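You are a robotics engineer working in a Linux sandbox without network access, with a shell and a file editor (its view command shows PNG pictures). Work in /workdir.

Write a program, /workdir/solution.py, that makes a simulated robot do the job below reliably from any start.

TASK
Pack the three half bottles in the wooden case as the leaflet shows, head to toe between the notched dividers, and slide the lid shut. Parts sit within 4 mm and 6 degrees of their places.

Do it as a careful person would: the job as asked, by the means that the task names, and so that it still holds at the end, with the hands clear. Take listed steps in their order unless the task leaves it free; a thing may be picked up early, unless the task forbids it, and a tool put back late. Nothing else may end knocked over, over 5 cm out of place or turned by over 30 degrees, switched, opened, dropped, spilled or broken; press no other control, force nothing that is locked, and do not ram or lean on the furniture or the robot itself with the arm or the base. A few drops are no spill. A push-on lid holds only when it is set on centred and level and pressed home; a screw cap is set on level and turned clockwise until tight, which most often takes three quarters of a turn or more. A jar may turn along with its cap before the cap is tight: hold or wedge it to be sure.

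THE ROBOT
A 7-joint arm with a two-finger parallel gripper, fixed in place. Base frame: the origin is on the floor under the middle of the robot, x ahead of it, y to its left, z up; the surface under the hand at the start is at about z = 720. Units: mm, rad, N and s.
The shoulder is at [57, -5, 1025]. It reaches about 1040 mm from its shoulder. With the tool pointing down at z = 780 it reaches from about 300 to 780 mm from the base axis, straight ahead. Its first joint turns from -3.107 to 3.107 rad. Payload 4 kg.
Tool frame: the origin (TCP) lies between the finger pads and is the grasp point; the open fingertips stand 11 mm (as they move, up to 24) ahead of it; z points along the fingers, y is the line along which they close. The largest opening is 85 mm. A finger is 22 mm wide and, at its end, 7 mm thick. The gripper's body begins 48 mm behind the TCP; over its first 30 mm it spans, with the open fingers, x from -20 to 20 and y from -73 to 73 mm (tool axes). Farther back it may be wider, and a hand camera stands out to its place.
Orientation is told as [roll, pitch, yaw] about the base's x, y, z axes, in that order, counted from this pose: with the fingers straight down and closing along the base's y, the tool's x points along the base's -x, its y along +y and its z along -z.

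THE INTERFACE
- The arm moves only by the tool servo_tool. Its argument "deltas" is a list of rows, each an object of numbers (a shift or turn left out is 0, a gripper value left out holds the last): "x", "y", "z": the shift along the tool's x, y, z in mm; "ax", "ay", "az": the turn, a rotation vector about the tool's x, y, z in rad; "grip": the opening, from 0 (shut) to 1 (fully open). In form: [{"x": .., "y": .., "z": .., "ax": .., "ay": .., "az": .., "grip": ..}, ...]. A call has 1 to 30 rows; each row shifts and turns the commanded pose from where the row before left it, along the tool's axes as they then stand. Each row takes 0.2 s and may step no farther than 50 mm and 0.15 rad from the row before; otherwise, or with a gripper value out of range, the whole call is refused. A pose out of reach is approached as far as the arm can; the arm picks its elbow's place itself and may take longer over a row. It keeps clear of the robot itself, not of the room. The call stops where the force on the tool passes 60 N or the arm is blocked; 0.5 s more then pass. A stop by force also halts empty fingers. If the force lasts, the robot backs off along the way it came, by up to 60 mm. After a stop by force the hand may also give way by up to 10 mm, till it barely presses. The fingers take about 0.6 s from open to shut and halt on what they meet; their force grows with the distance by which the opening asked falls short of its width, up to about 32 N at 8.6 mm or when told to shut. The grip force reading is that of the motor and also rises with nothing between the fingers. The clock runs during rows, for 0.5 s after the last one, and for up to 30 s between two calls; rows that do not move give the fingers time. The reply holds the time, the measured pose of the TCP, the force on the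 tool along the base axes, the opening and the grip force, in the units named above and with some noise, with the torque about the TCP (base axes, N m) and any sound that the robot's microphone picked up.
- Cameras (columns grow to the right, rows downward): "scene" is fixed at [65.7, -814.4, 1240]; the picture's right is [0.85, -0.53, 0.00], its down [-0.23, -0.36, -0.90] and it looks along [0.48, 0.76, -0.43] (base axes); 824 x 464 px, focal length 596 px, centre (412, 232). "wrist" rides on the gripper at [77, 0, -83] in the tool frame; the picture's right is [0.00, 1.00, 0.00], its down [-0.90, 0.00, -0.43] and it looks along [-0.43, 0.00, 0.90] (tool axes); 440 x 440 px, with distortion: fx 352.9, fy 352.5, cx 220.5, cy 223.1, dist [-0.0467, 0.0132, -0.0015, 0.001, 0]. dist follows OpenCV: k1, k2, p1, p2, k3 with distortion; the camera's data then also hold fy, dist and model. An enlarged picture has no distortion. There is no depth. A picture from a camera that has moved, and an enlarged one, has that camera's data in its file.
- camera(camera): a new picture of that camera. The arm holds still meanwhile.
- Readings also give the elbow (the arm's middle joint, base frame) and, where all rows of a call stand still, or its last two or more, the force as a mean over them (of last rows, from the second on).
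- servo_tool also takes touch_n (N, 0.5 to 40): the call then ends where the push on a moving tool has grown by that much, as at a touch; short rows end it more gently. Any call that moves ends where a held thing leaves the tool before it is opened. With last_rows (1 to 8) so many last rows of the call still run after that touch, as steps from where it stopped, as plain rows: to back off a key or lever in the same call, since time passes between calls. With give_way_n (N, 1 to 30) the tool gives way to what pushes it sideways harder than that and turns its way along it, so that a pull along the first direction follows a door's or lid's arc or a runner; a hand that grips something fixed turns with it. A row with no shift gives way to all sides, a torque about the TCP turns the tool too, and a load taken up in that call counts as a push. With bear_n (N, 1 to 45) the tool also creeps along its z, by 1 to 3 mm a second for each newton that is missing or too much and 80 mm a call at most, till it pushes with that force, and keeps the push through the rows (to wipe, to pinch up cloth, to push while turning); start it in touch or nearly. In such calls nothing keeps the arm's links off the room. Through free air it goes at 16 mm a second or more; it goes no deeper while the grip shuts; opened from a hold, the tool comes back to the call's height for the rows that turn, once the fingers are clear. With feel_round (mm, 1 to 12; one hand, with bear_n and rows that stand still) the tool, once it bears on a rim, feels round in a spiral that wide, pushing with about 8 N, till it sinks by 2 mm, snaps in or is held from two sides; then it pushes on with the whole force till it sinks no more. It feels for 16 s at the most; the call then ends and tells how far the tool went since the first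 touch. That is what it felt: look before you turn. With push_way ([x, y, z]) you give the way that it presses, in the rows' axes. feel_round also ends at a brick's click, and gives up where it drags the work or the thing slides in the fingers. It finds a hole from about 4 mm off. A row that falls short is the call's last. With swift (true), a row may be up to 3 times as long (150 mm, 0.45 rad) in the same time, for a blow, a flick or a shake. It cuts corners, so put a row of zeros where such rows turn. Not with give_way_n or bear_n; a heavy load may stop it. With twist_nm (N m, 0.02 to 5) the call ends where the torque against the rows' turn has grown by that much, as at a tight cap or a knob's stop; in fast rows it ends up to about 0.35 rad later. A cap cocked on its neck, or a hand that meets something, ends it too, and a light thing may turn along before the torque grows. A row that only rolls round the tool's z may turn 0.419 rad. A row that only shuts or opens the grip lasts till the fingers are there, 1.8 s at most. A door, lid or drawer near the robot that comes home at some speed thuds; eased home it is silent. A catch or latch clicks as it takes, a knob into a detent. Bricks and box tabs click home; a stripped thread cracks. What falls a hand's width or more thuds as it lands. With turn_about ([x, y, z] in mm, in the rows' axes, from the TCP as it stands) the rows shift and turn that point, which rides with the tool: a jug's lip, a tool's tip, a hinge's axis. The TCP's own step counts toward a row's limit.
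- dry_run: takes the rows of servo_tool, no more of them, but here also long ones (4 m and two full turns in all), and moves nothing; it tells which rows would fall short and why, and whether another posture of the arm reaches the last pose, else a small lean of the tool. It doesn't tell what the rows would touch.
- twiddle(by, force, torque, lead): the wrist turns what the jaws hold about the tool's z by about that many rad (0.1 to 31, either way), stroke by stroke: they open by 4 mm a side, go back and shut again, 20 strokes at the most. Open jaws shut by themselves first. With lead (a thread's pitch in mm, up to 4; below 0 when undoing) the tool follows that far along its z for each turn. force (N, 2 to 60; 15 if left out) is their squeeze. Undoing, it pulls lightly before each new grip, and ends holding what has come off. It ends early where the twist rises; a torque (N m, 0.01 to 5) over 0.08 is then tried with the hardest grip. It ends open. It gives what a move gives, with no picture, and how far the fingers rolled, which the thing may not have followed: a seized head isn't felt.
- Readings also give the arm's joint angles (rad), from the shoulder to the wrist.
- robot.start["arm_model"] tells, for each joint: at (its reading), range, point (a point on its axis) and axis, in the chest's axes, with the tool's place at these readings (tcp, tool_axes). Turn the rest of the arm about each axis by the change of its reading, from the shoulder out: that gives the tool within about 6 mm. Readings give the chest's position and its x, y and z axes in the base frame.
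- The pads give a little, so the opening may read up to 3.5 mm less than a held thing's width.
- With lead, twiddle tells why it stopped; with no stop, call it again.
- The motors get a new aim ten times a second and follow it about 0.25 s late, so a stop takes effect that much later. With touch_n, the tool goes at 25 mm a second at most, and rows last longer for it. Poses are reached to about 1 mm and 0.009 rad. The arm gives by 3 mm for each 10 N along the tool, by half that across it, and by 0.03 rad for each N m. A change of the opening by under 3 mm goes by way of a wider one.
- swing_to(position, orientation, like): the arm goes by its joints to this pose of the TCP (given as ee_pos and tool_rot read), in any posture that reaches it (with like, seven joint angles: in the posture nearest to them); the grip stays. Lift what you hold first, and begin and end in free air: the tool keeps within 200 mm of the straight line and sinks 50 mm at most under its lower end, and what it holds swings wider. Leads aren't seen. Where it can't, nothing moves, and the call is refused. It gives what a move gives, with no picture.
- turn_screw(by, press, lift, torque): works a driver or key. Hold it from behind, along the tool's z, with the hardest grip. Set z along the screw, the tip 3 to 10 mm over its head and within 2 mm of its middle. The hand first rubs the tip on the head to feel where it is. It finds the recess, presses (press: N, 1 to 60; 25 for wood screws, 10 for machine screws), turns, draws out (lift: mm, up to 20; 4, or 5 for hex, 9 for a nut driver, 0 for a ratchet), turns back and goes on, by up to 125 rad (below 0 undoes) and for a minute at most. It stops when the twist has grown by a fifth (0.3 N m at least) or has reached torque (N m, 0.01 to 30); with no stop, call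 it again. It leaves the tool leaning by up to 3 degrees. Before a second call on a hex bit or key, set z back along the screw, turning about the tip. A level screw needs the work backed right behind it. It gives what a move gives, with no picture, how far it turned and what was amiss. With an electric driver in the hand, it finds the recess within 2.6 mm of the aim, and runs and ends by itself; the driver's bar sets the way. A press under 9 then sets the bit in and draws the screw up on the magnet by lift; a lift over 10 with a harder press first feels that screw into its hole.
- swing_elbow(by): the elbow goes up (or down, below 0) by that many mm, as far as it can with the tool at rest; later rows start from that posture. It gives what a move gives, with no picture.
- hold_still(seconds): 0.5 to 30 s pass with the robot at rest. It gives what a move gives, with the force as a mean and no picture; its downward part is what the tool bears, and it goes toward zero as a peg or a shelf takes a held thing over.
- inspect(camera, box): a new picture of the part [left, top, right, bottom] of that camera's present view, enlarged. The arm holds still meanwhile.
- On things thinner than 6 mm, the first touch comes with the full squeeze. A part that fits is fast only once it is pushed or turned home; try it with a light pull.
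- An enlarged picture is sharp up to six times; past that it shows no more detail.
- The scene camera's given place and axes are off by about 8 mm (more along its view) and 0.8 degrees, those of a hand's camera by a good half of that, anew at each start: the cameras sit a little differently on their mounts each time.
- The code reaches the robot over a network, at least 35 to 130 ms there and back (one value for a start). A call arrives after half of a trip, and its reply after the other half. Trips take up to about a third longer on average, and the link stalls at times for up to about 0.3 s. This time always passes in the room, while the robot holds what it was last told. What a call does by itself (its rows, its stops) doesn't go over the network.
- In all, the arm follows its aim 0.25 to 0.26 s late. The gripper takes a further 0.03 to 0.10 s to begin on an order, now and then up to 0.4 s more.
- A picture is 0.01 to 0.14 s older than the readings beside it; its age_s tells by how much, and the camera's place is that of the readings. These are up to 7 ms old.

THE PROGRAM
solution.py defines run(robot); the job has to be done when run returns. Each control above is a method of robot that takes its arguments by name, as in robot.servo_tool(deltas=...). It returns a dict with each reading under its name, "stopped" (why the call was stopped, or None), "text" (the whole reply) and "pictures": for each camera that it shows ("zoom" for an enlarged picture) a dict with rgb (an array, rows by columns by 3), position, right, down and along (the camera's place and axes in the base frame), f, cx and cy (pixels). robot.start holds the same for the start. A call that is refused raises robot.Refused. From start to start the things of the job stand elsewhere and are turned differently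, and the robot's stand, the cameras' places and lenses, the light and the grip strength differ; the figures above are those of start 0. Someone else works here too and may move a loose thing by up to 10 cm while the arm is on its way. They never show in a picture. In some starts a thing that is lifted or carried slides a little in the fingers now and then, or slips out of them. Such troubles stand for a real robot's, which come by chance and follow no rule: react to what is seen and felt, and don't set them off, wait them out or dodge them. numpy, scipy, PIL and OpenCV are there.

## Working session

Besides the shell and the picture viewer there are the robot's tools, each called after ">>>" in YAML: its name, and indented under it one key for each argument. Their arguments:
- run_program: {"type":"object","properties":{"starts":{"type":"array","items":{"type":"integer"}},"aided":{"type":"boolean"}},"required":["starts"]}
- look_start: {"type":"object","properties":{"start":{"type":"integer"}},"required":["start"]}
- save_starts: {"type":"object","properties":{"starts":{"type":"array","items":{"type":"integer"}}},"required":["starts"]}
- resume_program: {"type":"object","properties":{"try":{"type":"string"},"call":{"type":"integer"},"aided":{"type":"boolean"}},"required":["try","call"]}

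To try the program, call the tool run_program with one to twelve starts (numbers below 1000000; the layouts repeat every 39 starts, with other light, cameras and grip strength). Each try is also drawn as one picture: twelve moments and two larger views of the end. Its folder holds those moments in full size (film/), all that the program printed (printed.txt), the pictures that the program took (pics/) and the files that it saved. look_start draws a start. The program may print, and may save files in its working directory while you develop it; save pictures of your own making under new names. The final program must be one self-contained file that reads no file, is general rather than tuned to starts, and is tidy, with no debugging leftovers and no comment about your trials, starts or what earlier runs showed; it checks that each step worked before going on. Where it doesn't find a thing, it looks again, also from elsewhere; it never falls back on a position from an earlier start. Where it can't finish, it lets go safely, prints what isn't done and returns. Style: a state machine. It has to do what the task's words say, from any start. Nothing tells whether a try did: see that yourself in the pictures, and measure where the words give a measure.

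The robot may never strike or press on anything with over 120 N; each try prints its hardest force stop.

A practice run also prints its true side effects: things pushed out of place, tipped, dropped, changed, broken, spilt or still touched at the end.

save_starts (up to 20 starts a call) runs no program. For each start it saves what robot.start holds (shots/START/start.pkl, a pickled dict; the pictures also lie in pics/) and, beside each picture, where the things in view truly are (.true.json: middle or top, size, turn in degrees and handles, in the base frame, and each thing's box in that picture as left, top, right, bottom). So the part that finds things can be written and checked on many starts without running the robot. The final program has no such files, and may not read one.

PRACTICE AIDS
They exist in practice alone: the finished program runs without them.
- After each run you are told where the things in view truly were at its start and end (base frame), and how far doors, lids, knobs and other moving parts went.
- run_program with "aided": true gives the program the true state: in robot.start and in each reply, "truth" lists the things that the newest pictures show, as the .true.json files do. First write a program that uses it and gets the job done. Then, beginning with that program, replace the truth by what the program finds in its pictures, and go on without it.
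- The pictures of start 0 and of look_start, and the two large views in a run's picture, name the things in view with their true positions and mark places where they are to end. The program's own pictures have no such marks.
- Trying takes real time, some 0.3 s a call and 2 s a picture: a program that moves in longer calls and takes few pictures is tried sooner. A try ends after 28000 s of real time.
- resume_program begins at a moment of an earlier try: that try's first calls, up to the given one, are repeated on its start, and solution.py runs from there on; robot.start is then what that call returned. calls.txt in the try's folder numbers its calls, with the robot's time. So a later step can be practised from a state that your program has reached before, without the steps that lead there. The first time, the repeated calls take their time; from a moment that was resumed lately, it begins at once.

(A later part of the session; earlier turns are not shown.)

```bash
cd /workdir; python3 -c "
import json,pickle
for s in range(39):
    t=json.load(open(f'shots/{s}/pics/000_scene.true.json'))
    d=pickle.load(open(f'shots/{s}/start.pkl','rb'))
    T=t['things']
    g=lambda n:[x for x in T if x['name'].startswith(n)]
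    f=lambda n:[(x['centre'][:2],x['yaw']) for x in g(n)][:1]
    print(s,'case',f('wooden'),'wide',f('wide'),'nar',f('narrow'),'red',f('red'),'lid',f('slid'),'leaf',f('leaf'),d['ee_pos'],len(T))
"
python3 -c "
from PIL import Image
for k in range(7):
    im=Image.new('RGB',(824*2,464*3))
    for i in range(6):
        if k*6+i<39: im.paste(Image.open(f'/workdir/shots/{k*6+i}/pics/000_scene.png'),(824*(i%2),464*(i//2)))
    im.save(f'/tmp/m{k}.png')
"
```

```text
0 case [([565.0, 5.0], 178.0)] wide [([410.0, 300.0], -90.0)] nar [([410.0, -300.0], -90.0)] red [([684.0, 300.0], 180.0)] lid [([617.0, -314.0], -90.0)] leaf [([890.0, 147.0], -90.0)] [509.0, 48.7, 1032.6] 10
1 case [([589.0, 56.0], -93.0)] wide [([410.0, 350.0], -90.0)] nar [([410.0, -250.0], -90.0)] red [([684.0, 350.0], 180.0)] lid [([617.0, -264.0], -90.0)] leaf [([869.0, 136.0], -94.0)] [543.3, 3.7, 997.5] 10
2 case [([685.0, 51.0], -95.0)] wide [([510.0, 350.0], -90.0)] nar [([510.0, -250.0], -90.0)] red [([784.0, 350.0], 180.0)] lid [([717.0, -264.0], -90.0)] leaf [] [540.0, 62.2, 1002.8] 9
3 case [([555.0, -2.0], -96.0)] wide [([460.0, 300.0], -90.0)] nar [([460.0, -300.0], -90.0)] red [([734.0, 300.0], 180.0)] lid [([667.0, -314.0], -90.0)] leaf [] [311.3, -291.9, 1071.3] 9
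4 case [([612.0, 96.0], -87.0)] wide [([460.0, 400.0], -90.0)] nar [([460.0, -200.0], -90.0)] red [([734.0, 400.0], 180.0)] lid [([667.0, -214.0], -90.0)] leaf [] [488.2, 239.0, 1060.0] 9
5 case [([613.0, 8.0], -94.0)] wide [([510.0, 300.0], -90.0)] nar [([510.0, -300.0], -90.0)] red [([784.0, 300.0], 180.0)] lid [([717.0, -314.0], -90.0)] leaf [] [357.0, -339.8, 1025.4] 9
6 case [([559.0, 54.0], -94.0)] wide [([460.0, 350.0], -90.0)] nar [([460.0, -250.0], -90.0)] red [([734.0, 350.0], 180.0)] lid [([667.0, -264.0], -90.0)] leaf [] [331.0, 325.4, 1041.3] 9
7 case [([551.0, 5.0], -91.0)] wide [([410.0, 300.0], -90.0)] nar [([410.0, -300.0], -90.0)] red [([684.0, 300.0], 180.0)] lid [([617.0, -314.0], -90.0)] leaf [] [427.5, 169.7, 1091.8] 9
8 case [([687.0, -6.0], -93.0)] wide [([510.0, 300.0], -90.0)] nar [([510.0, -300.0], -90.0)] red [([784.0, 300.0], 180.0)] lid [([717.0, -314.0], -90.0)] leaf [] [456.0, -59.0, 1033.4] 9
9 case [([541.0, -7.0], -96.0)] wide [([410.0, 300.0], -90.0)] nar [([410.0, -300.0], -90.0)] red [([684.0, 300.0], 180.0)] lid [([617.0, -314.0], -90.0)] leaf [] [325.4, -340.8, 1001.3] 9
10 case [([622.0, 152.0], -96.0)] wide [([460.0, 450.0], -90.0)] nar [([460.0, -150.0], -90.0)] red [([734.0, 450.0], 180.0)] lid [([667.0, -164.0], -90.0)] leaf [] [457.8, -76.8, 1075.4] 9
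11 case [([609.0, 2.0], -96.0)] wide [([460.0, 300.0], -90.0)] nar [([460.0, -300.0], -90.0)] red [([734.0, 300.0], 180.0)] lid [([667.0, -314.0], -90.0)] leaf [] [458.2, 39.8, 1085.8] 9
12 case [([517.0, 62.0], -90.0)] wide [([360.0, 350.0], -90.0)] nar [([360.0, -250.0], -90.0)] red [([634.0, 350.0], 180.0)] lid [([567.0, -264.0], -90.0)] leaf [] [401.4, 151.3, 1027.9] 9
13 case [([627.0, -4.0], -87.0)] wide [([460.0, 300.0], -90.0)] nar [([460.0, -300.0], -90.0)] red [([734.0, 300.0], 180.0)] lid [([667.0, -314.0], -90.0)] leaf [] [483.3, 248.8, 1041.0] 9
14 case [([539.0, 52.0], -86.0)] wide [([410.0, 350.0], -90.0)] nar [([410.0, -250.0], -90.0)] red [([684.0, 350.0], 180.0)] lid [([617.0, -264.0], -90.0)] leaf [] [455.2, -299.2, 1093.1] 9
15 case [([597.0, 101.0], -92.0)] wide [([460.0, 400.0], -90.0)] nar [([460.0, -200.0], -90.0)] red [([734.0, 400.0], 180.0)] lid [([667.0, -214.0], -90.0)] leaf [] [461.8, -201.7, 1032.1] 9
16 case [([510.0, 48.0], -89.0)] wide [([410.0, 350.0], -90.0)] nar [([410.0, -250.0], -90.0)] red [([684.0, 350.0], 180.0)] lid [([617.0, -264.0], -90.0)] leaf [] [483.7, 125.0, 1011.2] 9
17 case [([624.0, -60.0], -94.0)] wide [([460.0, 250.0], -90.0)] nar [([460.0, -350.0], -90.0)] red [([734.0, 250.0], 180.0)] lid [([667.0, -364.0], -90.0)] leaf [] [424.3, 177.2, 1049.6] 9
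18 case [([598.0, 3.0], -86.0)] wide [([510.0, 300.0], -90.0)] nar [([510.0, -300.0], -90.0)] red [([784.0, 300.0], 180.0)] lid [([717.0, -314.0], -90.0)] leaf [] [518.6, -162.1, 1007.4] 9
19 case [([643.0, 45.0], -91.0)] wide [([510.0, 350.0], -90.0)] nar [([510.0, -250.0], -90.0)] red [([784.0, 350.0], 180.0)] lid [([717.0, -264.0], -90.0)] leaf [] [483.4, -248.5, 1010.4] 9
20 case [([635.0, 147.0], -83.0)] wide [([460.0, 450.0], -90.0)] nar [([460.0, -150.0], -90.0)] red [([734.0, 450.0], 180.0)] lid [([667.0, -164.0], -90.0)] leaf [] [383.8, 252.9, 1020.8] 9
21 case [([555.0, 96.0], -94.0)] wide [([410.0, 400.0], -90.0)] nar [([410.0, -200.0], -90.0)] red [([684.0, 400.0], 180.0)] lid [([617.0, -214.0], -90.0)] leaf [] [443.5, -121.2, 1054.3] 9
22 case [([551.0, 153.0], -90.0)] wide [([410.0, 450.0], -90.0)] nar [([410.0, -150.0], -90.0)] red [([684.0, 450.0], 180.0)] lid [([617.0, -164.0], -90.0)] leaf [] [380.6, 257.7, 1005.7] 9
23 case [([614.0, -2.0], -82.0)] wide [([460.0, 300.0], -90.0)] nar [([460.0, -300.0], -90.0)] red [([734.0, 300.0], 180.0)] lid [([667.0, -314.0], -90.0)] leaf [] [456.2, 58.1, 1095.4] 9
24 case [([628.0, 103.0], -98.0)] wide [([460.0, 400.0], -90.0)] nar [([460.0, -200.0], -90.0)] red [([734.0, 400.0], 180.0)] lid [([667.0, -214.0], -90.0)] leaf [] [490.7, -233.8, 987.6] 8
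25 case [([576.0, 97.0], -86.0)] wide [([460.0, 400.0], -90.0)] nar [([460.0, -200.0], -90.0)] red [([734.0, 400.0], 180.0)] lid [([667.0, -214.0], -90.0)] leaf [] [438.2, 141.6, 1029.6] 9
26 case [([544.0, 108.0], 87.0)] wide [([410.0, 400.0], -90.0)] nar [([410.0, -200.0], -90.0)] red [([684.0, 400.0], 180.0)] lid [([617.0, -214.0], -90.0)] leaf [] [502.3, 6.9, 1061.0] 9
27 case [([585.0, 152.0], -81.0)] wide [([410.0, 450.0], -90.0)] nar [([410.0, -150.0], -90.0)] red [([684.0, 450.0], 180.0)] lid [([617.0, -164.0], -90.0)] leaf [] [457.8, -43.8, 1057.4] 9
28 case [([660.0, 4.0], -93.0)] wide [([510.0, 300.0], -90.0)] nar [([510.0, -300.0], -90.0)] red [([784.0, 300.0], 180.0)] lid [([717.0, -314.0], -90.0)] leaf [] [501.0, -41.5, 993.5] 9
29 case [([555.0, 13.0], -178.0)] wide [([410.0, 300.0], -90.0)] nar [([410.0, -300.0], -90.0)] red [([684.0, 300.0], 180.0)] lid [([617.0, -314.0], -90.0)] leaf [] [461.1, 287.6, 1025.3] 9
30 case [([622.0, -5.0], -90.0)] wide [([460.0, 300.0], -90.0)] nar [([460.0, -300.0], -90.0)] red [([734.0, 300.0], 180.0)] lid [([667.0, -314.0], -90.0)] leaf [] [440.0, -144.6, 1090.3] 9
31 case [([609.0, 6.0], -90.0)] wide [([460.0, 300.0], -90.0)] nar [([460.0, -300.0], -90.0)] red [([734.0, 300.0], 180.0)] lid [([667.0, -314.0], -90.0)] leaf [] [506.4, 134.8, 1037.1] 9
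32 case [([663.0, 10.0], -93.0)] wide [([510.0, 300.0], -90.0)] nar [([510.0, -300.0], -90.0)] red [([784.0, 300.0], 180.0)] lid [([717.0, -314.0], -90.0)] leaf [] [455.1, 64.5, 1046.5] 9
33 case [([644.0, 96.0], -97.0)] wide [([460.0, 400.0], -90.0)] nar [([460.0, -200.0], -90.0)] red [([734.0, 400.0], 180.0)] lid [([667.0, -214.0], -90.0)] leaf [] [271.3, 371.1, 1049.9] 9
34 case [([518.0, -6.0], -91.0)] wide [([410.0, 300.0], -90.0)] nar [([410.0, -300.0], -90.0)] red [([684.0, 300.0], 180.0)] lid [([617.0, -314.0], -90.0)] leaf [] [337.7, -258.3, 1089.3] 9
35 case [([573.0, 43.0], -88.0)] wide [([460.0, 350.0], -90.0)] nar [([460.0, -250.0], -90.0)] red [([734.0, 350.0], 180.0)] lid [([667.0, -264.0], -90.0)] leaf [] [499.8, -213.7, 1003.9] 9
36 case [([565.0, 154.0], -90.0)] wide [([410.0, 450.0], -90.0)] nar [([410.0, -147.0], -89.0)] red [([684.0, 450.0], 180.0)] lid [([617.0, -164.0], -90.0)] leaf [([846.0, 218.0], -93.0)] [474.7, 174.4, 1033.1] 10
37 case [([575.0, 152.0], -91.0)] wide [([460.0, 450.0], -90.0)] nar [([460.0, -153.0], -90.0)] red [([734.0, 450.0], 180.0)] lid [([667.0, -164.0], -90.0)] leaf [] [235.2, 395.0, 1043.8] 9
38 case [([594.0, 116.0], -92.0)] wide [([460.0, 400.0], -90.0)] nar [([460.0, -200.0], -90.0)] red [([734.0, 400.0], 180.0)] lid [([667.0, -214.0], -90.0)] leaf [] [349.1, 334.6, 1079.3] 9
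```

View /workdir/runs/003_start1/pics/000_scene.png

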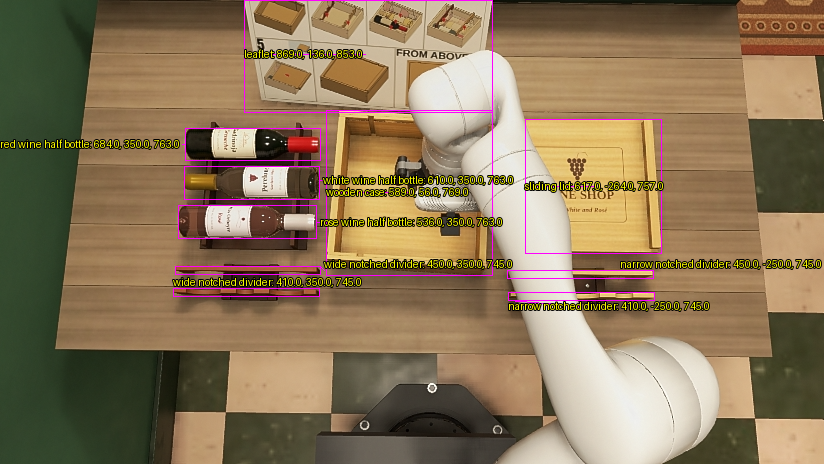

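```bash
mkdir -p /workdir/dev; cd /workdir; cat > dev/base.py <<'EOF'
import math, pickle
import numpy as np
import cv2
from scipy.spatial.transform import Rotation as Rot
R0 = np.diag([-1.0, 1.0, -1.0])
CAM_P = np.array([77.0, 0, -83.0])
def rmat(rpy): return Rot.from_euler('xyz', rpy).as_matrix() @ R0
def rpy_of(R): return Rot.from_matrix(R @ R0.T).as_euler('xyz')
class Arm:
    def __init__(s, robot):
        s.r = robot; s.last = robot.start; s.n = 0
    @property
    def p(s): return np.array(s.last['ee_pos'], float)
    @property
    def R(s): return rmat(s.last['tool_rot'])
    def rows(s, p0, Ra, p1, Rb, step=45, turn=0.14, grip=None):
        rv = Rot.from_matrix(Ra.T @ Rb).as_rotvec()
        n = max(1, int(math.ceil(max(np.linalg.norm(p1-p0)/step, np.linalg.norm(rv)/turn))))
        out = []; R = Ra
        for i in range(n):
            d = R.T @ (p1-p0)/n
            row = dict(x=d[0], y=d[1], z=d[2], ax=rv[0]/n, ay=rv[1]/n, az=rv[2]/n)
            row = {k: float(v) for k, v in row.items()}
            if grip is not None: row['grip'] = grip
            out.append(row); R = R @ Rot.from_rotvec(rv/n).as_matrix()
        return out
    def go(s, p, R=None, step=45, turn=0.14, grip=None, **kw):
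        R = s.R if R is None else R
        rows = s.rows(s.p, s.R, np.array(p, float), R, step, turn, grip)
        for i in range(0, len(rows), 30):
            s.last = s.r.servo_tool(deltas=rows[i:i+30], **kw)
            if s.last['stopped']: break
        l = s.last
        print('go', np.round(p,1), np.round(rpy_of(R),3), '->', l['ee_pos'], l['tool_rot'], 'F', l['wrist_force'], 'T', l['torque'], 'w', l['width'], l['stopped'], 't', l['time'], list(l.get('pictures',{}).keys()))
        return l
    def grip(s, g):
        s.last = s.r.servo_tool(deltas=[{'grip': g}]); l = s.last
        print('grip', g, l['ee_pos'], l['width'], l['grip_force'], l['wrist_force'], l['torque'], l['stopped'])
        return l
    def look_from(s, cam, rpy):
        R = rmat(rpy)
        return s.go(np.array(cam, float) - R @ CAM_P, R)
    def snap(s, name, box=None, cam='wrist'):
        r = s.r.camera(camera=cam) if box is None else s.r.inspect(camera=cam, box=box)
        pic = r['pictures'][cam if box is None else 'zoom']
        pickle.dump(dict(pic=pic, truth=r.get('truth'), ee_pos=s.last['ee_pos'], tool_rot=s.last['tool_rot']), open(f'{name}.pkl', 'wb'))
        cv2.imwrite(f'{name}.png', pic['rgb'][:, :, ::-1])
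        print(name, pic['rgb'].shape, pic['f'])
        return r
def things(r):
    t = r['truth']
    return t['things'] if isinstance(t, dict) else t
EOF
cat dev/base.py > solution.py; cat >> solution.py <<'EOF'
def run(robot):
    a = Arm(robot)
    print(robot.start['truth'])
    T = -25.5*math.pi/180
    a.look_from([520,147,1130],[0,-0.5,0])
    r = a.snap('leaf'); print(r['text']); print(r.keys())
    a.snap('leaf_a',[60,80,380,400])
    a.look_from([640,147,1050],[0,-0.55,0])
    a.snap('leaf2')
    for i,b in enumerate([[0,40,220,260],[220,40,440,260],[0,200,220,420],[220,200,440,420]]):
        a.snap(f'leaf2_{i}',b)
    a.look_from([520,5,1200],[0,0.3,0])
    a.snap('case'); a.snap('case_z',[0,0,440,440])
    a.look_from([420,5,1050],[0,0.0,0])
    a.snap('case2'); a.snap('case2_z',[0,0,440,440])
    a.look_from([500,300,1150],[0,0.2,0])
    a.snap('bott'); a.snap('bott_z',[0,0,440,440])
    a.look_from([300,300,1000],[0,0.0,0])
    a.snap('wide'); a.snap('wide_z',[0,0,440,440])
    a.look_from([300,-300,1000],[0,0.0,0])
    a.snap('nar'); a.snap('nar_z',[0,0,440,440])
    a.look_from([500,-300,1150],[0,0.2,0])
    a.snap('lid'); a.snap('lid_z',[0,0,440,440])
    a.snap('sc1',[290,160,530,320],'scene')
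    a.snap('sc2',[360,250,700,450],'scene')
EOF
```

```text
(no output)
```

>>> run_program:
  starts: [0]
  aided: true

```text
start 0: the program ran to its end; ended at 21 s after 29 calls; force stops 0; side effects: none; picture: runs/004_start0/film.png
truly, at the start (base frame, mm): wooden case middle [565.0, 5.0, 769.0], turned 178.0 degrees; wide notched divider middle [410.0, 300.0, 745.0], turned -90.0 degrees; wide notched divider middle [450.0, 300.0, 745.0], turned -90.0 degrees; narrow notched divider middle [410.0, -300.0, 745.0], turned -90.0 degrees; narrow notched divider middle [450.0, -300.0, 745.0], turned -90.0 degrees; red wine half bottle middle [684.0, 300.0, 763.0], turned 180.0 degrees; white wine half bottle middle [610.0, 300.0, 763.0], turned 0.0 degrees; rose wine half bottle middle [536.0, 300.0, 763.0], turned 180.0 degrees; sliding lid middle [617.0, -314.0, 757.0], turned -90.0 degrees; leaflet middle [890.0, 147.0, 853.0], turned -90.0 degrees
truly, at the end (base frame, mm): wooden case middle [565.0, 5.0, 769.0], turned 178.0 degrees; wide notched divider middle [410.0, 300.0, 745.0], turned -90.0 degrees; wide notched divider middle [450.0, 300.0, 745.0], turned -90.0 degrees; narrow notched divider middle [410.0, -300.0, 745.0], turned -90.0 degrees; narrow notched divider middle [450.0, -300.0, 745.0], turned -90.0 degrees; red wine half bottle middle [684.0, 300.0, 763.0], turned 180.0 degrees; white wine half bottle middle [610.0, 300.0, 763.0], turned 0.0 degrees; rose wine half bottle middle [536.0, 300.0, 763.0], turned 180.0 degrees; sliding lid middle [617.0, -314.0, 757.0], turned -90.0 degrees
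84.0, 300.0, 763.0], 'size': [60.0, 60.0, 240.0], 'yaw': 180.0, 'tilt': 90, 'foot_top_z': [733.0, 793.0]}, {'name': 'white wine half bottle', 'centre': [610.0, 300.0, 763.0], 'size': [60.0, 60.0, 240.0], 'yaw': 0.0, 'tilt': 90, 'foot_top_z': [733.0, 793.0]}, {'name': 'rose wine half bottle', 'centre': [536.0, 300.0, 763.0], 'size': [60.0, 60.0, 240.0], 'yaw': 180.0, 'tilt': 90, 'foot_top_z': [733.0, 793.0]}, {'name': 'sliding lid', 'centre': [617.0, -314.0, 757.0], 'size': [261.0, 254.0, 22.0], 'yaw': -90.0, 'tilt': 0, 'foot_top_z': [746.0, 768.0]}, {'name': 'leaflet', 'centre': [890.0, 147.0, 853.0], 'size': [420.0, 193.0, 265.0], 'yaw': -90.0, 'tilt': 0, 'foot_top_z': [720.0, 985.0]}]
go [ 627.4  147.  1094.1] [ 0.  -0.5  0. ] -> [625.1, 147.2, 1096.0] [-0.003, -0.496, 0.0] F [0.8, 0.8, 0.0] T [-0.02, 0.0, -0.01] w 85.0 None t 1.6 []
leaf (440, 440, 3) 352.9
taken
dict_keys(['stopped', 'text', 'taken', 'truth', 'pictures'])
leaf_a (440, 440, 3) 475.1
go [ 749.   147.  1019.5] [ 0.   -0.55  0.  ] -> [752.3, 146.9, 1018.3] [0.002, -0.551, -0.002] F [-0.6, 0.0, 0.1] T [-0.05, 0.03, -0.01] w 85.0 None t 3.2 []
leaf2 (440, 440, 3) 352.9
leaf2_0 (440, 440, 3) 686.6
leaf2_1 (440, 440, 3) 689.9
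leaf2_2 (440, 440, 3) 683.4
leaf2_3 (440, 440, 3) 685.9
go [ 569.    5. 1098.] [0.  0.3 0. ] -> [574.9, 9.4, 1095.1] [0.002, 0.267, 0.004] F [0.3, -0.6, 0.6] T [-0.06, -0.04, -0.02] w 85.0 None t 6.5 []
case (440, 440, 3) 352.9
case_z (440, 440, 3) 341.8
go [497.   5. 967.] [0. 0. 0.] -> [494.8, 5.1, 966.3] [-0.004, 0.002, 0.0] F [-0.1, -0.6, 0.5] T [-0.01, 0.01, 0.0] w 85.0 None t 8.4 []
case2 (440, 440, 3) 352.9
case2_z (440, 440, 3) 341.8
go [ 559.   300.  1053.4] [0.  0.2 0. ] -> [558.7, 301.1, 1055.5] [0.002, 0.208, -0.004] F [0.6, -0.1, -1.0] T [0.0, 0.01, -0.02] w 85.0 None t 10.8 []
bott (440, 440, 3) 352.9
bott_z (440, 440, 3) 341.8
go [377. 300. 917.] [0. 0. 0.] -> [378.7, 296.4, 914.9] [-0.002, -0.007, 0.0] F [-1.2, 0.1, -0.8] T [0.01, -0.05, -0.04] w 85.0 None t 13.1 []
wide (440, 440, 3) 352.9
wide_z (440, 440, 3) 341.8
go [ 377. -300.  917.] [0. 0. 0.] -> [380.1, -298.4, 915.0] [0.003, 0.0, 0.004] F [-0.5, 0.4, 0.0] T [-0.01, 0.01, 0.01] w 85.0 None t 17.5 []
nar (440, 440, 3) 352.9
nar_z (440, 440, 3) 341.8
go [ 559.  -300.  1053.4] [0.  0.2 0. ] -> [507.7, -297.8, 1015.9] [-0.002, 0.138, -0.005] F [-0.4, -0.1, 0.0] T [0.03, 0.01, 0.01] w 85.0 None t 20.2 []
lid (440, 440, 3) 352.9
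lid_z (440, 440, 3) 341.8
sc1 (464, 824, 3) 1728.0
sc2 (464, 824, 3) 1382.4
```

```bash
cd /workdir/runs/004_start0; ls . pics film; cat calls.txt | cut -c1-200; cat > /workdir/dev/mont.py <<'EOF'
import sys
from PIL import Image
out=sys.argv[1]; cols=int(sys.argv[2]); sc=float(sys.argv[3]); fs=sys.argv[4:]
ims=[Image.open(f).convert('RGB') for f in fs]
ims=[i.resize((int(i.width*sc),int(i.height*sc)),Image.LANCZOS) for i in ims]
w=max(i.width for i in ims);h=max(i.height for i in ims)
m=Image.new('RGB',(w*cols,h*((len(ims)+cols-1)//cols)))
for k,i in enumerate(ims): m.paste(i,(w*(k%cols),h*(k//cols)))
m.save(out)
EOF
python3 /workdir/dev/mont.py /tmp/a.png 2 1.5 leaf.png leaf2.png leaf2_0.png leaf2_1.png leaf2_2.png leaf2_3.png
```

```text
.:
bott.pkl
bott.png
bott_z.pkl
bott_z.png
calls.txt
case.pkl
case.png
case2.pkl
case2.png
case2_z.pkl
case2_z.png
case_z.pkl
case_z.png
film
film.png
leaf.pkl
leaf.png
leaf2.pkl
leaf2.png
leaf2_0.pkl
leaf2_0.png
leaf2_1.pkl
leaf2_1.png
leaf2_2.pkl
leaf2_2.png
leaf2_3.pkl
leaf2_3.png
leaf_a.pkl
leaf_a.png
lid.pkl
lid.png
lid_z.pkl
lid_z.png
nar.pkl
nar.png
nar_z.pkl
nar_z.png
pics
printed.txt
sc1.pkl
sc1.png
sc2.pkl
sc2.png
solution.py
wide.pkl
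wide.png
wide_z.pkl
wide_z.png

film:
00_0s.png
01_0s.png
02_7s.png
03_7s.png
04_7s.png
05_13s.png
06_13s.png
07_20s.png
08_20s.png
09_20s.png
10_21s.png
11_21s.png

pics:
000_scene.json
000_scene.png
000_wrist.json
000_wrist.png
002_wrist.json
002_wrist.png
003_zoom.json
003_zoom.png
005_wrist.json
005_wrist.png
006_zoom.json
006_zoom.png
007_zoom.json
007_zoom.png
008_zoom.json
008_zoom.png
009_zoom.json
009_zoom.png
012_wrist.json
012_wrist.png
013_zoom.json
013_zoom.png
015_wrist.json
015_wrist.png
016_zoom.json
016_zoom.png
018_wrist.json
018_wrist.png
019_zoom.json
019_zoom.png
022_wrist.json
022_wrist.png
023_zoom.json
023_zoom.png
025_wrist.json
025_wrist.png
026_zoom.json
026_zoom.png
029_wrist.json
029_wrist.png
030_zoom.json
030_zoom.png
031_zoom.json
031_zoom.png
032_zoom.json
032_zoom.png
1 1.6 s servo_tool
2 1.6 s camera
3 1.8 s inspect
4 3.2 s servo_tool
5 3.2 s camera
6 3.4 s inspect
7 3.5 s inspect
8 3.5 s inspect
9 3.6 s inspect
10 6.5 s servo_tool
11 6.6 s camera
12 6.7 s inspect
13 8.4 s servo_tool
14 8.5 s camera
15 8.6 s inspect
16 10.8 s servo_tool
17 10.9 s camera
18 11.0 s inspect
19 13.1 s servo_tool
20 13.2 s camera
21 13.3 s inspect
22 17.5 s servo_tool
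23 17.6 s camera
24 17.7 s inspect
25 20.2 s servo_tool
26 20.2 s camera
27 20.3 s inspect
28 20.4 s inspect
29 20.6 s inspect
```

View /tmp/a.png

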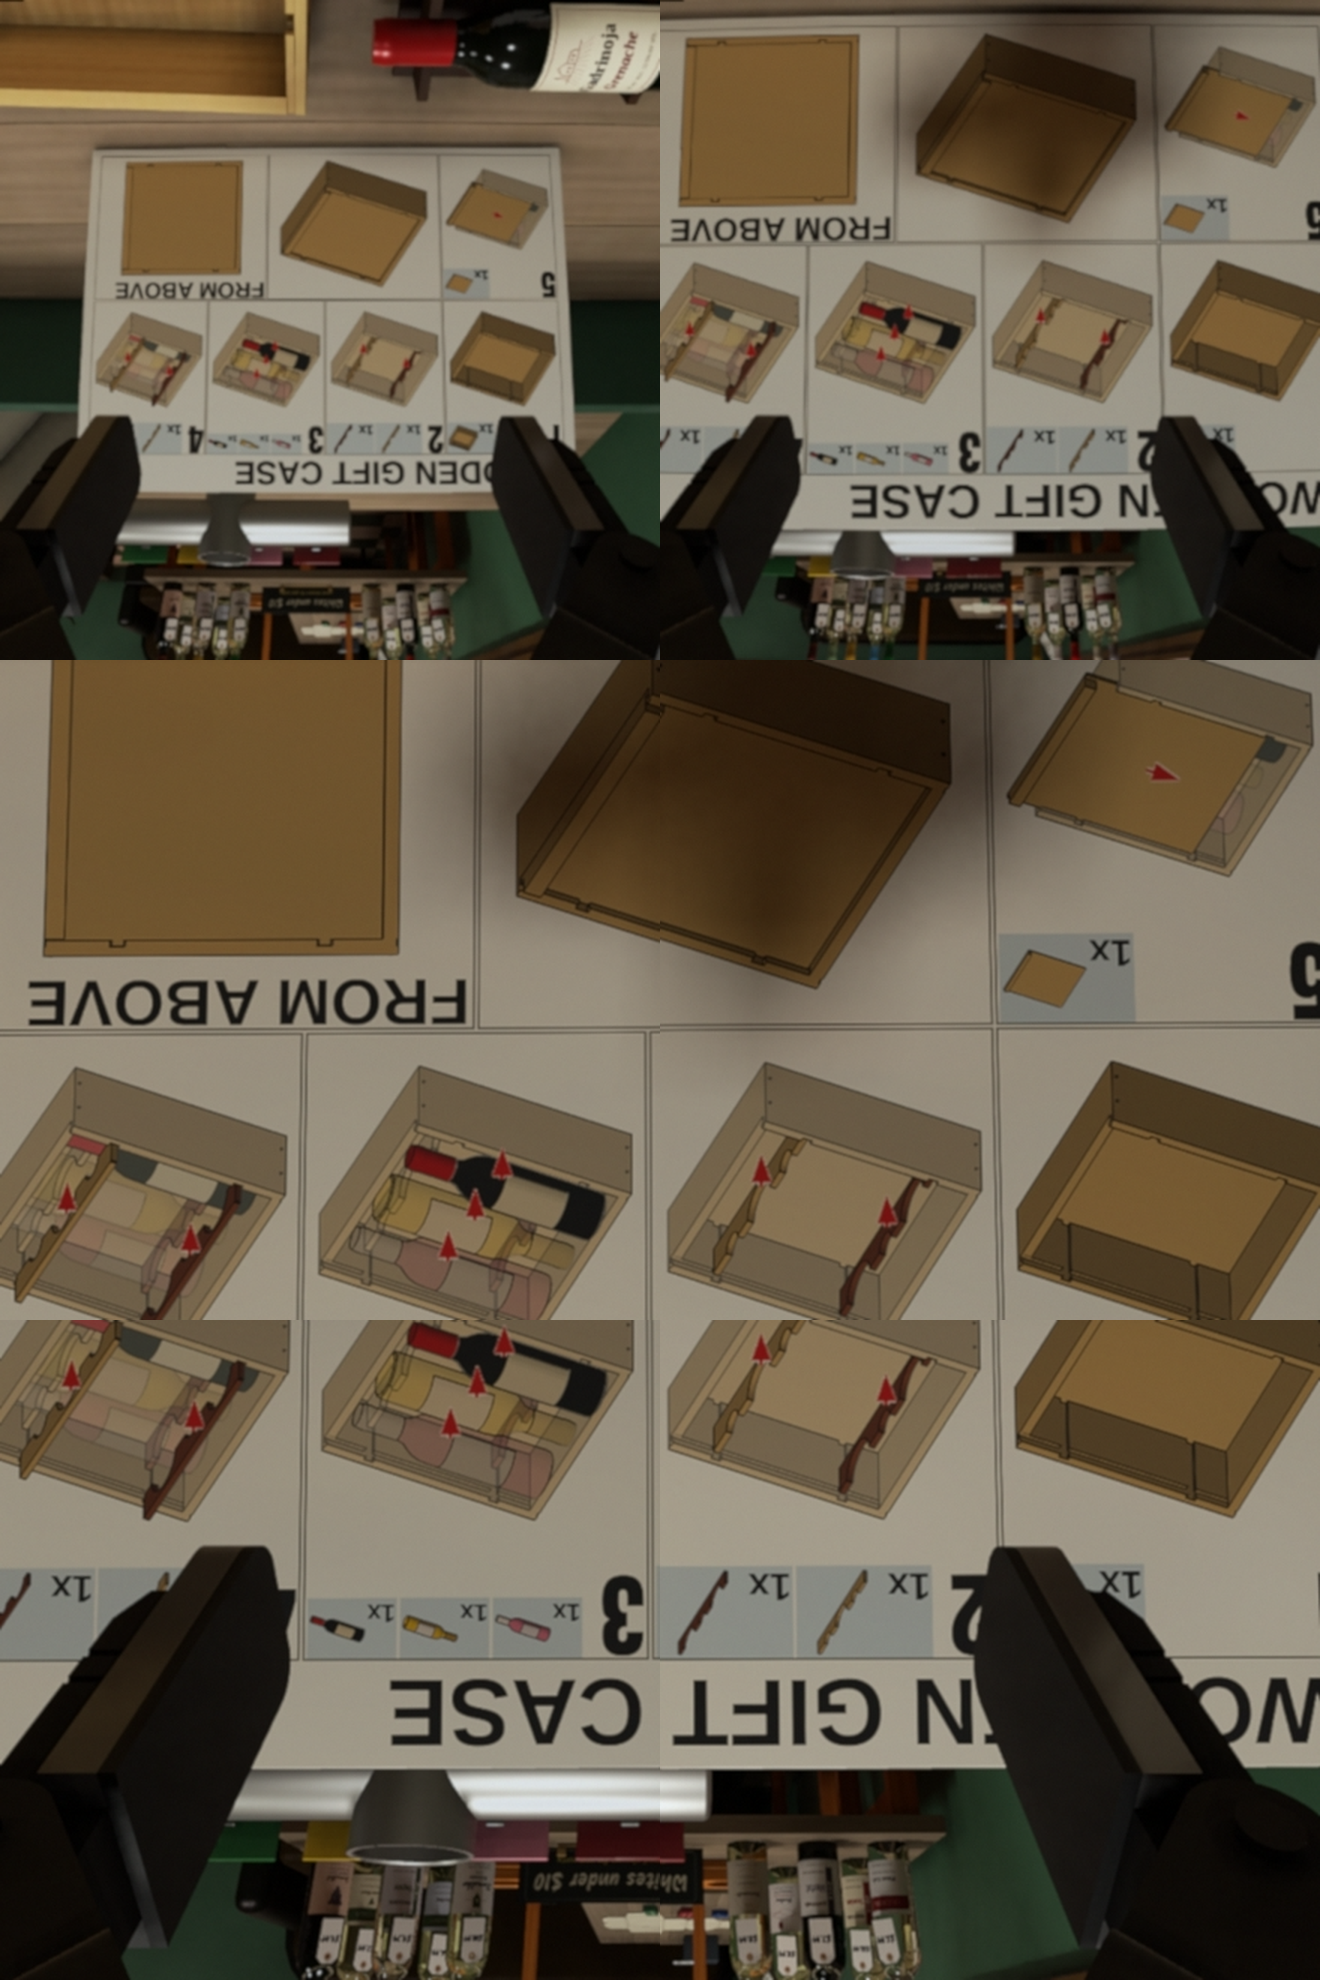

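```bash
cd /workdir/runs/004_start0; python3 /workdir/dev/mont.py /tmp/a.png 3 1.4 case.png case2.png bott.png wide.png nar.png lid.png;  python3 /workdir/dev/mont.py /tmp/b.png 1 1.5 sc1.png sc2.png
```

```text
(no output)
```

View /tmp/a.png

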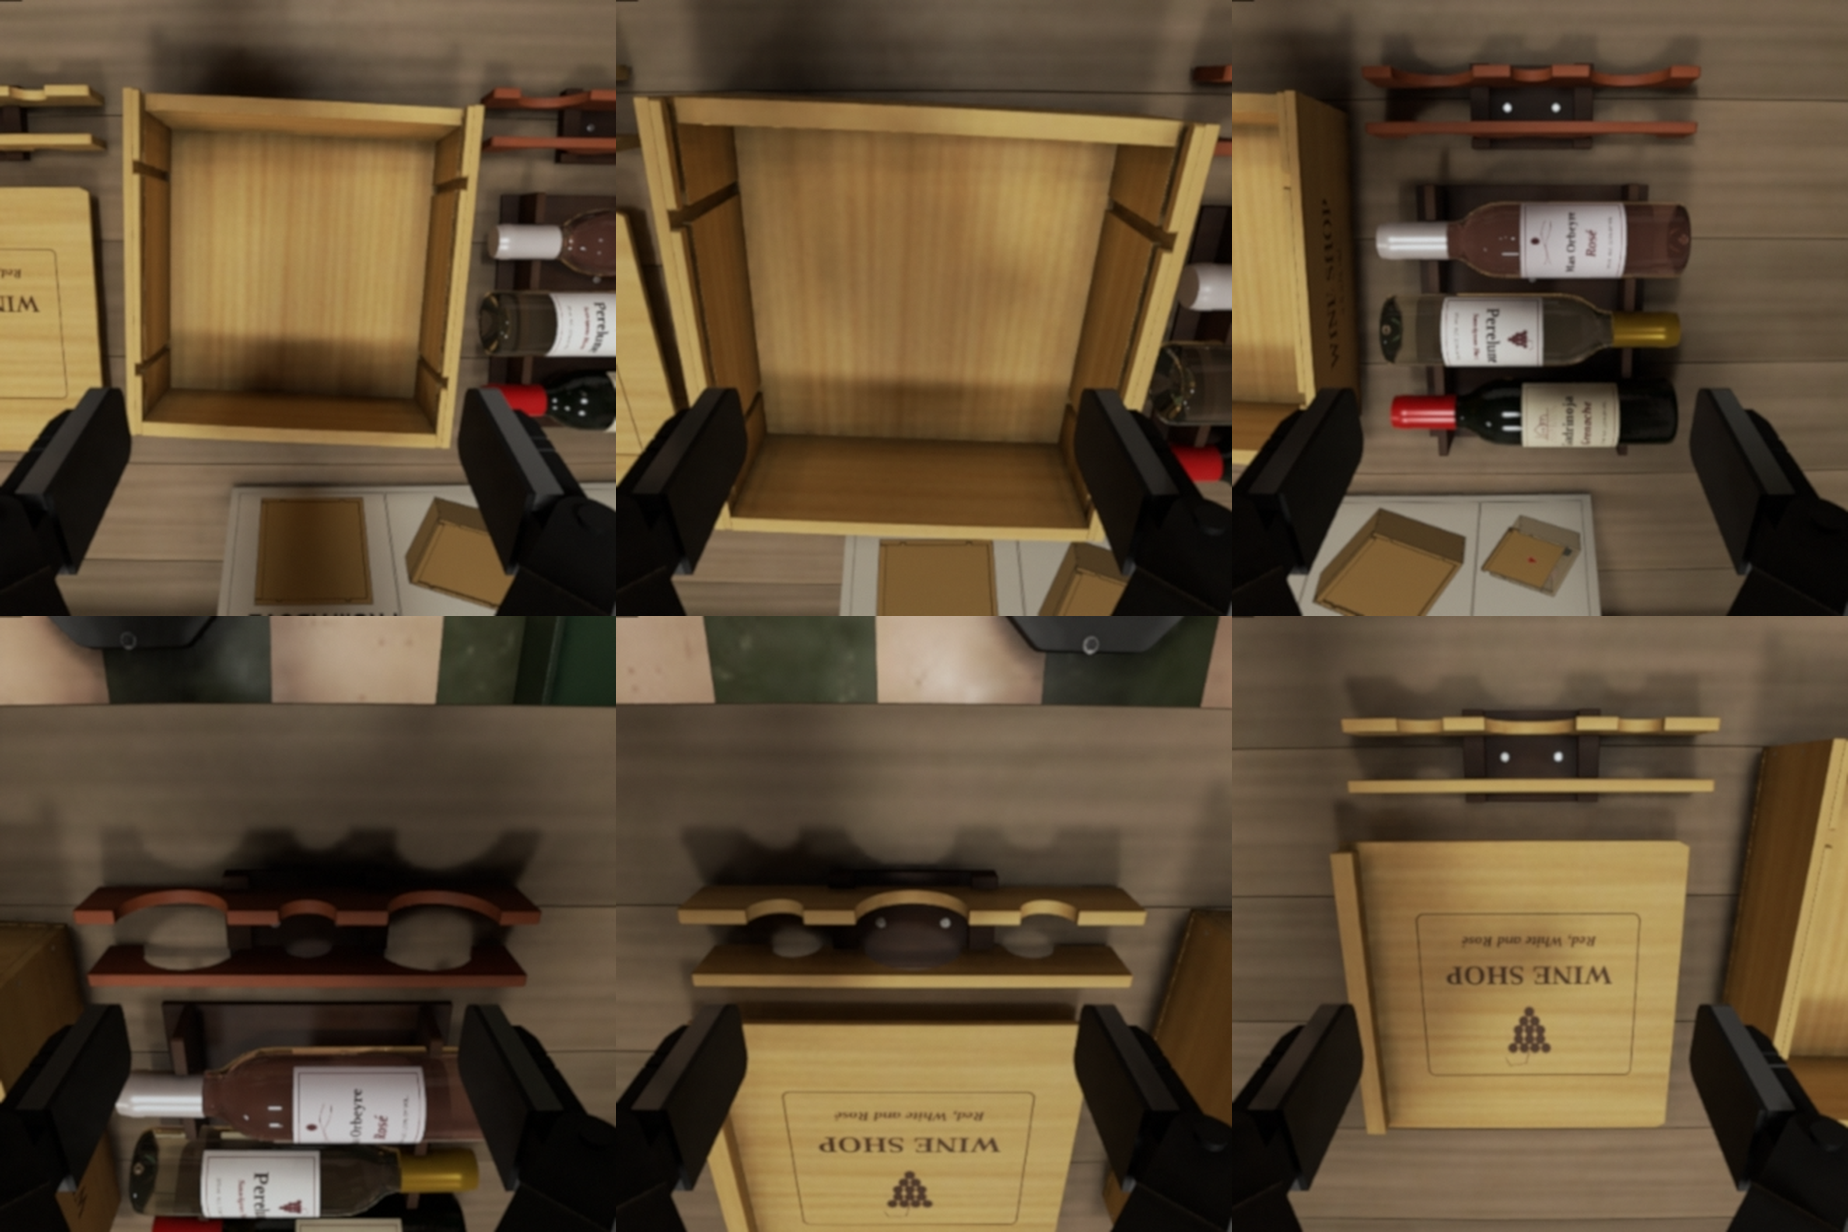

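View /tmp/b.png

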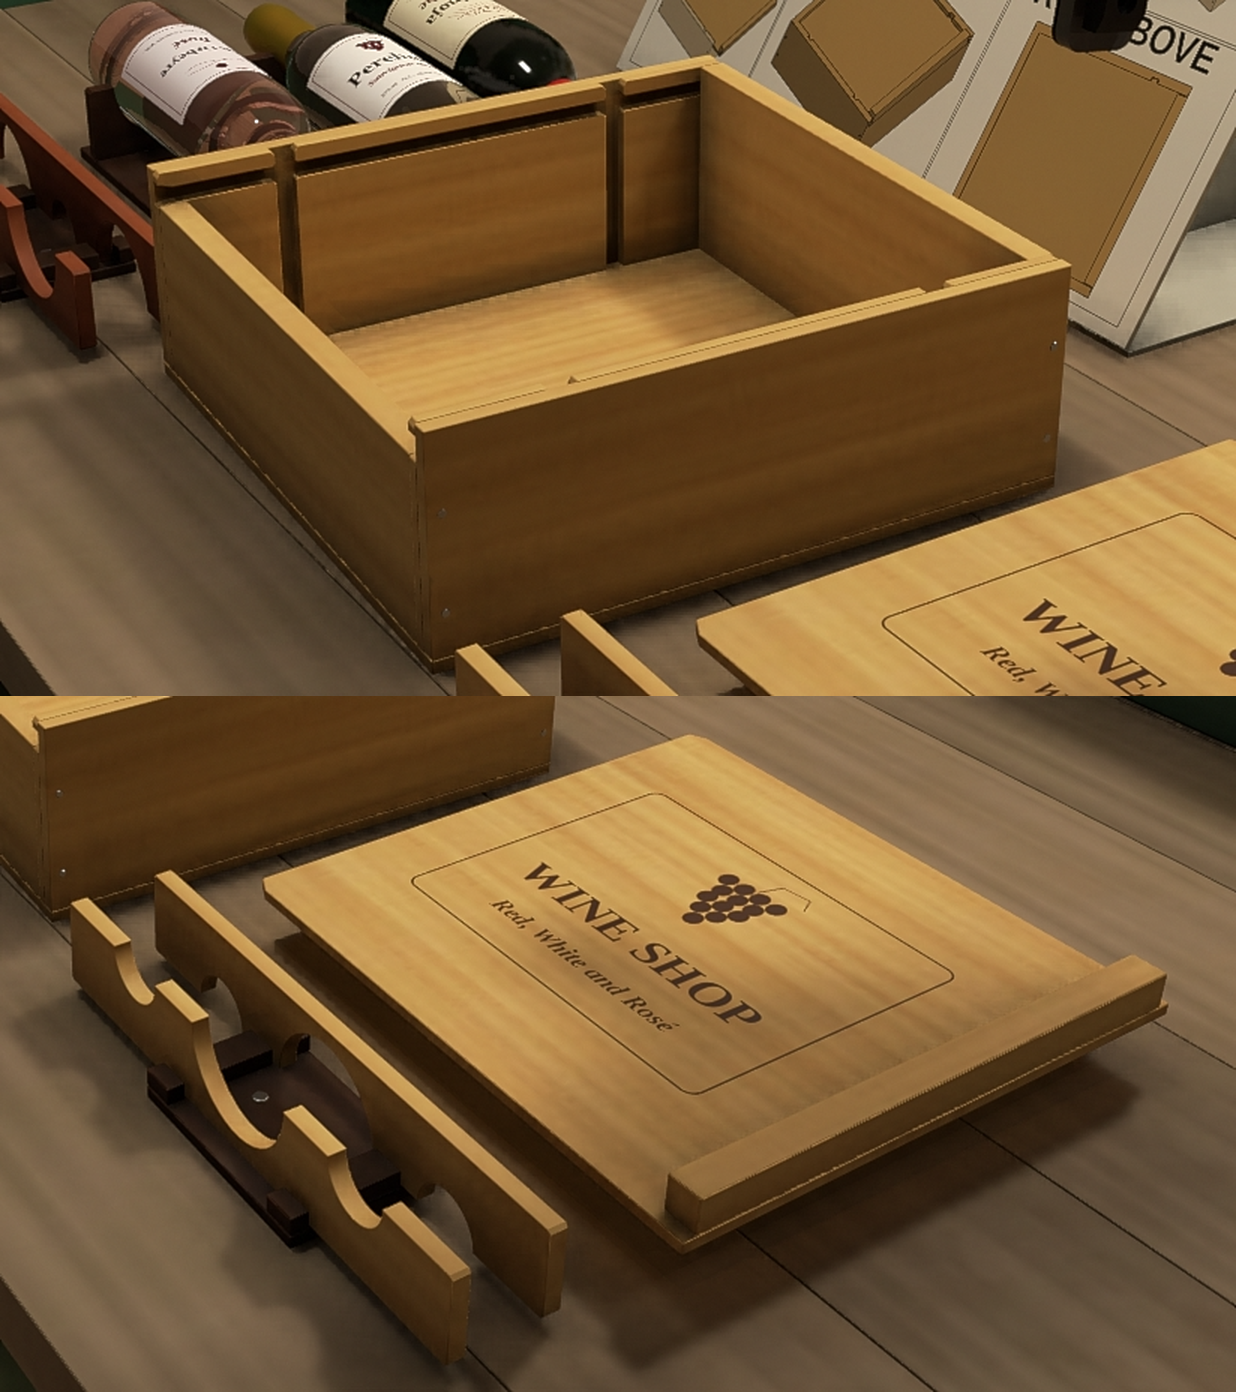

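```bash
cd /workdir; cat >> dev/base.py <<'EOF'
def project(pic, P):
    P = np.atleast_2d(np.array(P, float)) - pic['position']
    x, y, z = P @ pic['right'], P @ pic['down'], P @ pic['along']
    x, y = x/z, y/z
    if 'dist' in pic and pic['dist'] is not None:
        k1, k2, p1, p2, k3 = pic['dist']; r2 = x*x+y*y; g = 1+k1*r2+k2*r2*r2+k3*r2**3
        x, y = x*g+2*p1*x*y+p2*(r2+2*x*x), y*g+p1*(r2+2*y*y)+2*p2*x*y
    return np.c_[pic['cx']+pic['f']*x, pic['cy']+pic.get('fy', pic['f'])*y]
def zoom_at(a, pic, name, P, half=37):
    u, v = project(pic, P)[0]
    u = min(max(u, half), 440-half); v = min(max(v, half), 440-half)
    return a.snap(name, [int(u-half), int(v-half), int(u+half), int(v+half)])
EOF
cat dev/base.py > solution.py; cat >> solution.py <<'EOF'
def run(robot):
    a = Arm(robot)
    def settle():
        a.last = robot.hold_still(seconds=0.5); print('   still', a.last['ee_pos'], a.last['tool_rot'], a.last['wrist_force'], a.last['torque'])
    def view(name, cam, rpy, pts=(), half=37):
        a.look_from(cam, rpy); print(a.last['text'][:60].replace('\n',' | '), a.last['text'].split('\n')[-1]); settle()
        pic = a.snap(name)['pictures']['wrist']
        for i, P in enumerate(pts): zoom_at(a, pic, f'{name}_{i}', P, half)
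    c, s = math.cos(math.radians(178)), math.sin(math.radians(178))
    W = lambda x, y, z: [565+c*x-s*y, 5+s*x+c*y, z]
    view('c0', [520,5,1200],[0,0.3,0])
    print(a.last['text'])
    view('c1', [430,5,1130],[0,0.0,0])
    view('c2', [565,-130,1130],[0,0.0,1.57])
    view('c3', [565,140,1130],[0,0.0,-1.57])
    view('c4', [690,5,1130],[0,0.0,-3.0])
    view('c5', [565,140,1130],[0,0.0,-1.57])
    view('c6', [330,5,1050],[0,-0.3,0])
    view('m0', [280,120,900],[0,-0.6,0], [W(135,-126,808), W(80,-126,812)])
    view('m1', [480,10,960],[0,-0.35,0], [])
    view('m2', [480,0,950],[0.35,0,1.57], [W(135,-126,808), W(80,-126,812), W(80,-123,735)])
    view('m3', [480,100,1000],[-0.3,0,1.57], [W(132,-126,815), W(80,-126,815)])
    view('m4', [640,100,1000],[-0.3,0,1.57], [W(-132,-126,815), W(-80,-126,815)])
    view('d0', [260,-300,900],[0,-0.4,0], [[410,-300,745],[410,-185,745],[410,-240,745]], 60)
    view('d1', [260,300,900],[0,-0.4,0], [[410,300,745],[410,185,745],[410,240,745]], 60)
EOF
```

```text
(no output)
```

>>> run_program:
  starts: [0]
  aided: true

```text
start 0: the program ran to its end; ended at 54 s after 57 calls; force stops 0; side effects: none; picture: runs/005_start0/film.png
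truly, at the start (base frame, mm): wooden case middle [565.0, 5.0, 769.0], turned 178.0 degrees; wide notched divider middle [410.0, 300.0, 745.0], turned -90.0 degrees; wide notched divider middle [450.0, 300.0, 745.0], turned -90.0 degrees; narrow notched divider middle [410.0, -300.0, 745.0], turned -90.0 degrees; narrow notched divider middle [450.0, -300.0, 745.0], turned -90.0 degrees; red wine half bottle middle [684.0, 300.0, 763.0], turned 180.0 degrees; white wine half bottle middle [610.0, 300.0, 763.0], turned 0.0 degrees; rose wine half bottle middle [536.0, 300.0, 763.0], turned 180.0 degrees; sliding lid middle [617.0, -314.0, 757.0], turned -90.0 degrees; leaflet middle [890.0, 147.0, 853.0], turned -90.0 degrees
truly, at the end (base frame, mm): wooden case middle [565.0, 5.0, 769.0], turned 178.0 degrees; wide notched divider middle [410.0, 300.0, 745.0], turned -90.0 degrees; wide notched divider middle [450.0, 300.0, 745.0], turned -90.0 degrees; narrow notched divider middle [410.0, -300.0, 745.0], turned -90.0 degrees; narrow notched divider middle [450.0, -300.0, 745.0], turned -90.0 degrees; red wine half bottle middle [684.0, 300.0, 763.0], turned 180.0 degrees; white wine half bottle middle [610.0, 300.0, 763.0], turned 0.0 degrees; rose wine half bottle middle [536.0, 300.0, 763.0], turned 180.0 degrees; sliding lid middle [617.0, -314.0, 757.0], turned -90.0 degrees
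 [[1.0, -0.0001, 0.0], [0.0001, 1.0, 0.0], [0.0, 0.0, 1.0]]
   still [577.5, 8.2, 905.5] [0.003, -0.351, -0.001] [-0.9, -0.4, 0.8] [0.0, 0.01, -0.03]
m1 (440, 440, 3) 352.9
go [451.6  77.  872. ] [0.35 0.   1.57] -> [486.2, 58.2, 880.8] [0.204, -0.033, 1.138] F [-0.1, -0.2, -0.9] T [0.02, -0.01, -0.01] w 85.0 None t 36.1 []
time: 36.1 | ee_pos: [486.2, 58.2, 880.8] | tool_rot: [0.204, -0 chest axes: [[1.0, 0.0, 0.0], [0.0, 1.0, 0.0], [0.0, 0.0, 1.0]]
   still [486.5, 58.1, 881.1] [0.202, -0.031, 1.136] [-0.5, 0.7, 0.4] [-0.01, 0.02, 0.02]
m2 (440, 440, 3) 352.9
m2_0 (440, 440, 3) 2060.7
m2_1 (440, 440, 3) 2058.4
m2_2 (440, 440, 3) 2090.6
go [504.6 177.  920.7] [-0.3   0.    1.57] -> [495.6, 128.5, 906.2] [-0.093, -0.036, 1.387] F [0.7, 0.9, 0.1] T [0.0, -0.01, -0.02] w 85.0 None t 39.0 []
time: 39.0 | ee_pos: [495.6, 128.5, 906.2] | tool_rot: [-0.093,  chest axes: [[1.0, 0.0001, 0.0], [-0.0001, 1.0, 0.0], [0.0, 0.0, 1.0]]
   still [495.6, 128.5, 906.2] [-0.091, -0.039, 1.388] [-0.4, -0.4, 0.7] [-0.04, 0.01, -0.02]
m3 (440, 440, 3) 352.9
m3_0 (440, 440, 3) 2062.9
m3_1 (440, 440, 3) 2092.9
go [664.6 177.  920.7] [-0.3   0.    1.57] -> [497.0, 128.7, 906.3] [-0.1, -0.035, 1.387] F [0.6, -0.1, -0.3] T [0.01, -0.01, -0.01] w 85.0 None t 41.1 []
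time: 41.1 | ee_pos: [497.0, 128.7, 906.3] | tool_rot: [-0.1, -0 chest axes: [[1.0, 0.0, 0.0], [0.0, 1.0, 0.0], [0.0, 0.0, 1.0]]
   still [497.0, 128.6, 906.3] [-0.1, -0.035, 1.387] [0.1, 0.1, 0.0] [0.0, 0.0, 0.01]
m4 (440, 440, 3) 352.9
m4_0 (440, 440, 3) 2011.9
m4_1 (440, 440, 3) 2014.0
go [ 363.2 -300.   853.5] [ 0.  -0.4  0. ] -> [362.2, -300.2, 853.1] [0.007, -0.398, -0.002] F [0.2, 0.5, 0.2] T [0.01, 0.04, 0.01] w 85.0 None t 46.1 []
time: 46.1 | ee_pos: [362.2, -300.2, 853.1] | tool_rot: [0.007,  chest axes: [[1.0, 0.0, 0.0], [0.0, 1.0, 0.0], [0.0, 0.0, 1.0]]
   still [362.2, -300.2, 853.2] [0.009, -0.4, -0.002] [-0.1, -0.6, 0.1] [-0.03, 0.03, -0.02]
d0 (440, 440, 3) 352.9
d0_0 (440, 440, 3) 1288.1
d0_1 (440, 440, 3) 1259.4
d0_2 (440, 440, 3) 1278.4
go [363.2 300.  853.5] [ 0.  -0.4  0. ] -> [364.0, -86.9, 853.2] [0.004, -0.396, -0.003] F [0.1, -0.6, 0.3] T [0.03, -0.03, 0.0] w 85.0 None t 52.2 []
time: 52.2 | ee_pos: [364.0, -86.9, 853.2] | tool_rot: [0.004, - chest axes: [[1.0, 0.0, 0.0], [0.0, 1.0, 0.0], [0.0, 0.0, 1.0]]
   still [364.0, -86.9, 853.2] [0.002, -0.396, -0.003] [0.3, -0.1, -0.2] [0.02, 0.02, 0.04]
d1 (440, 440, 3) 352.9
d1_0 (440, 440, 3) 1258.6
d1_1 (440, 440, 3) 1259.4
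d1_2 (440, 440, 3) 1258.6
```

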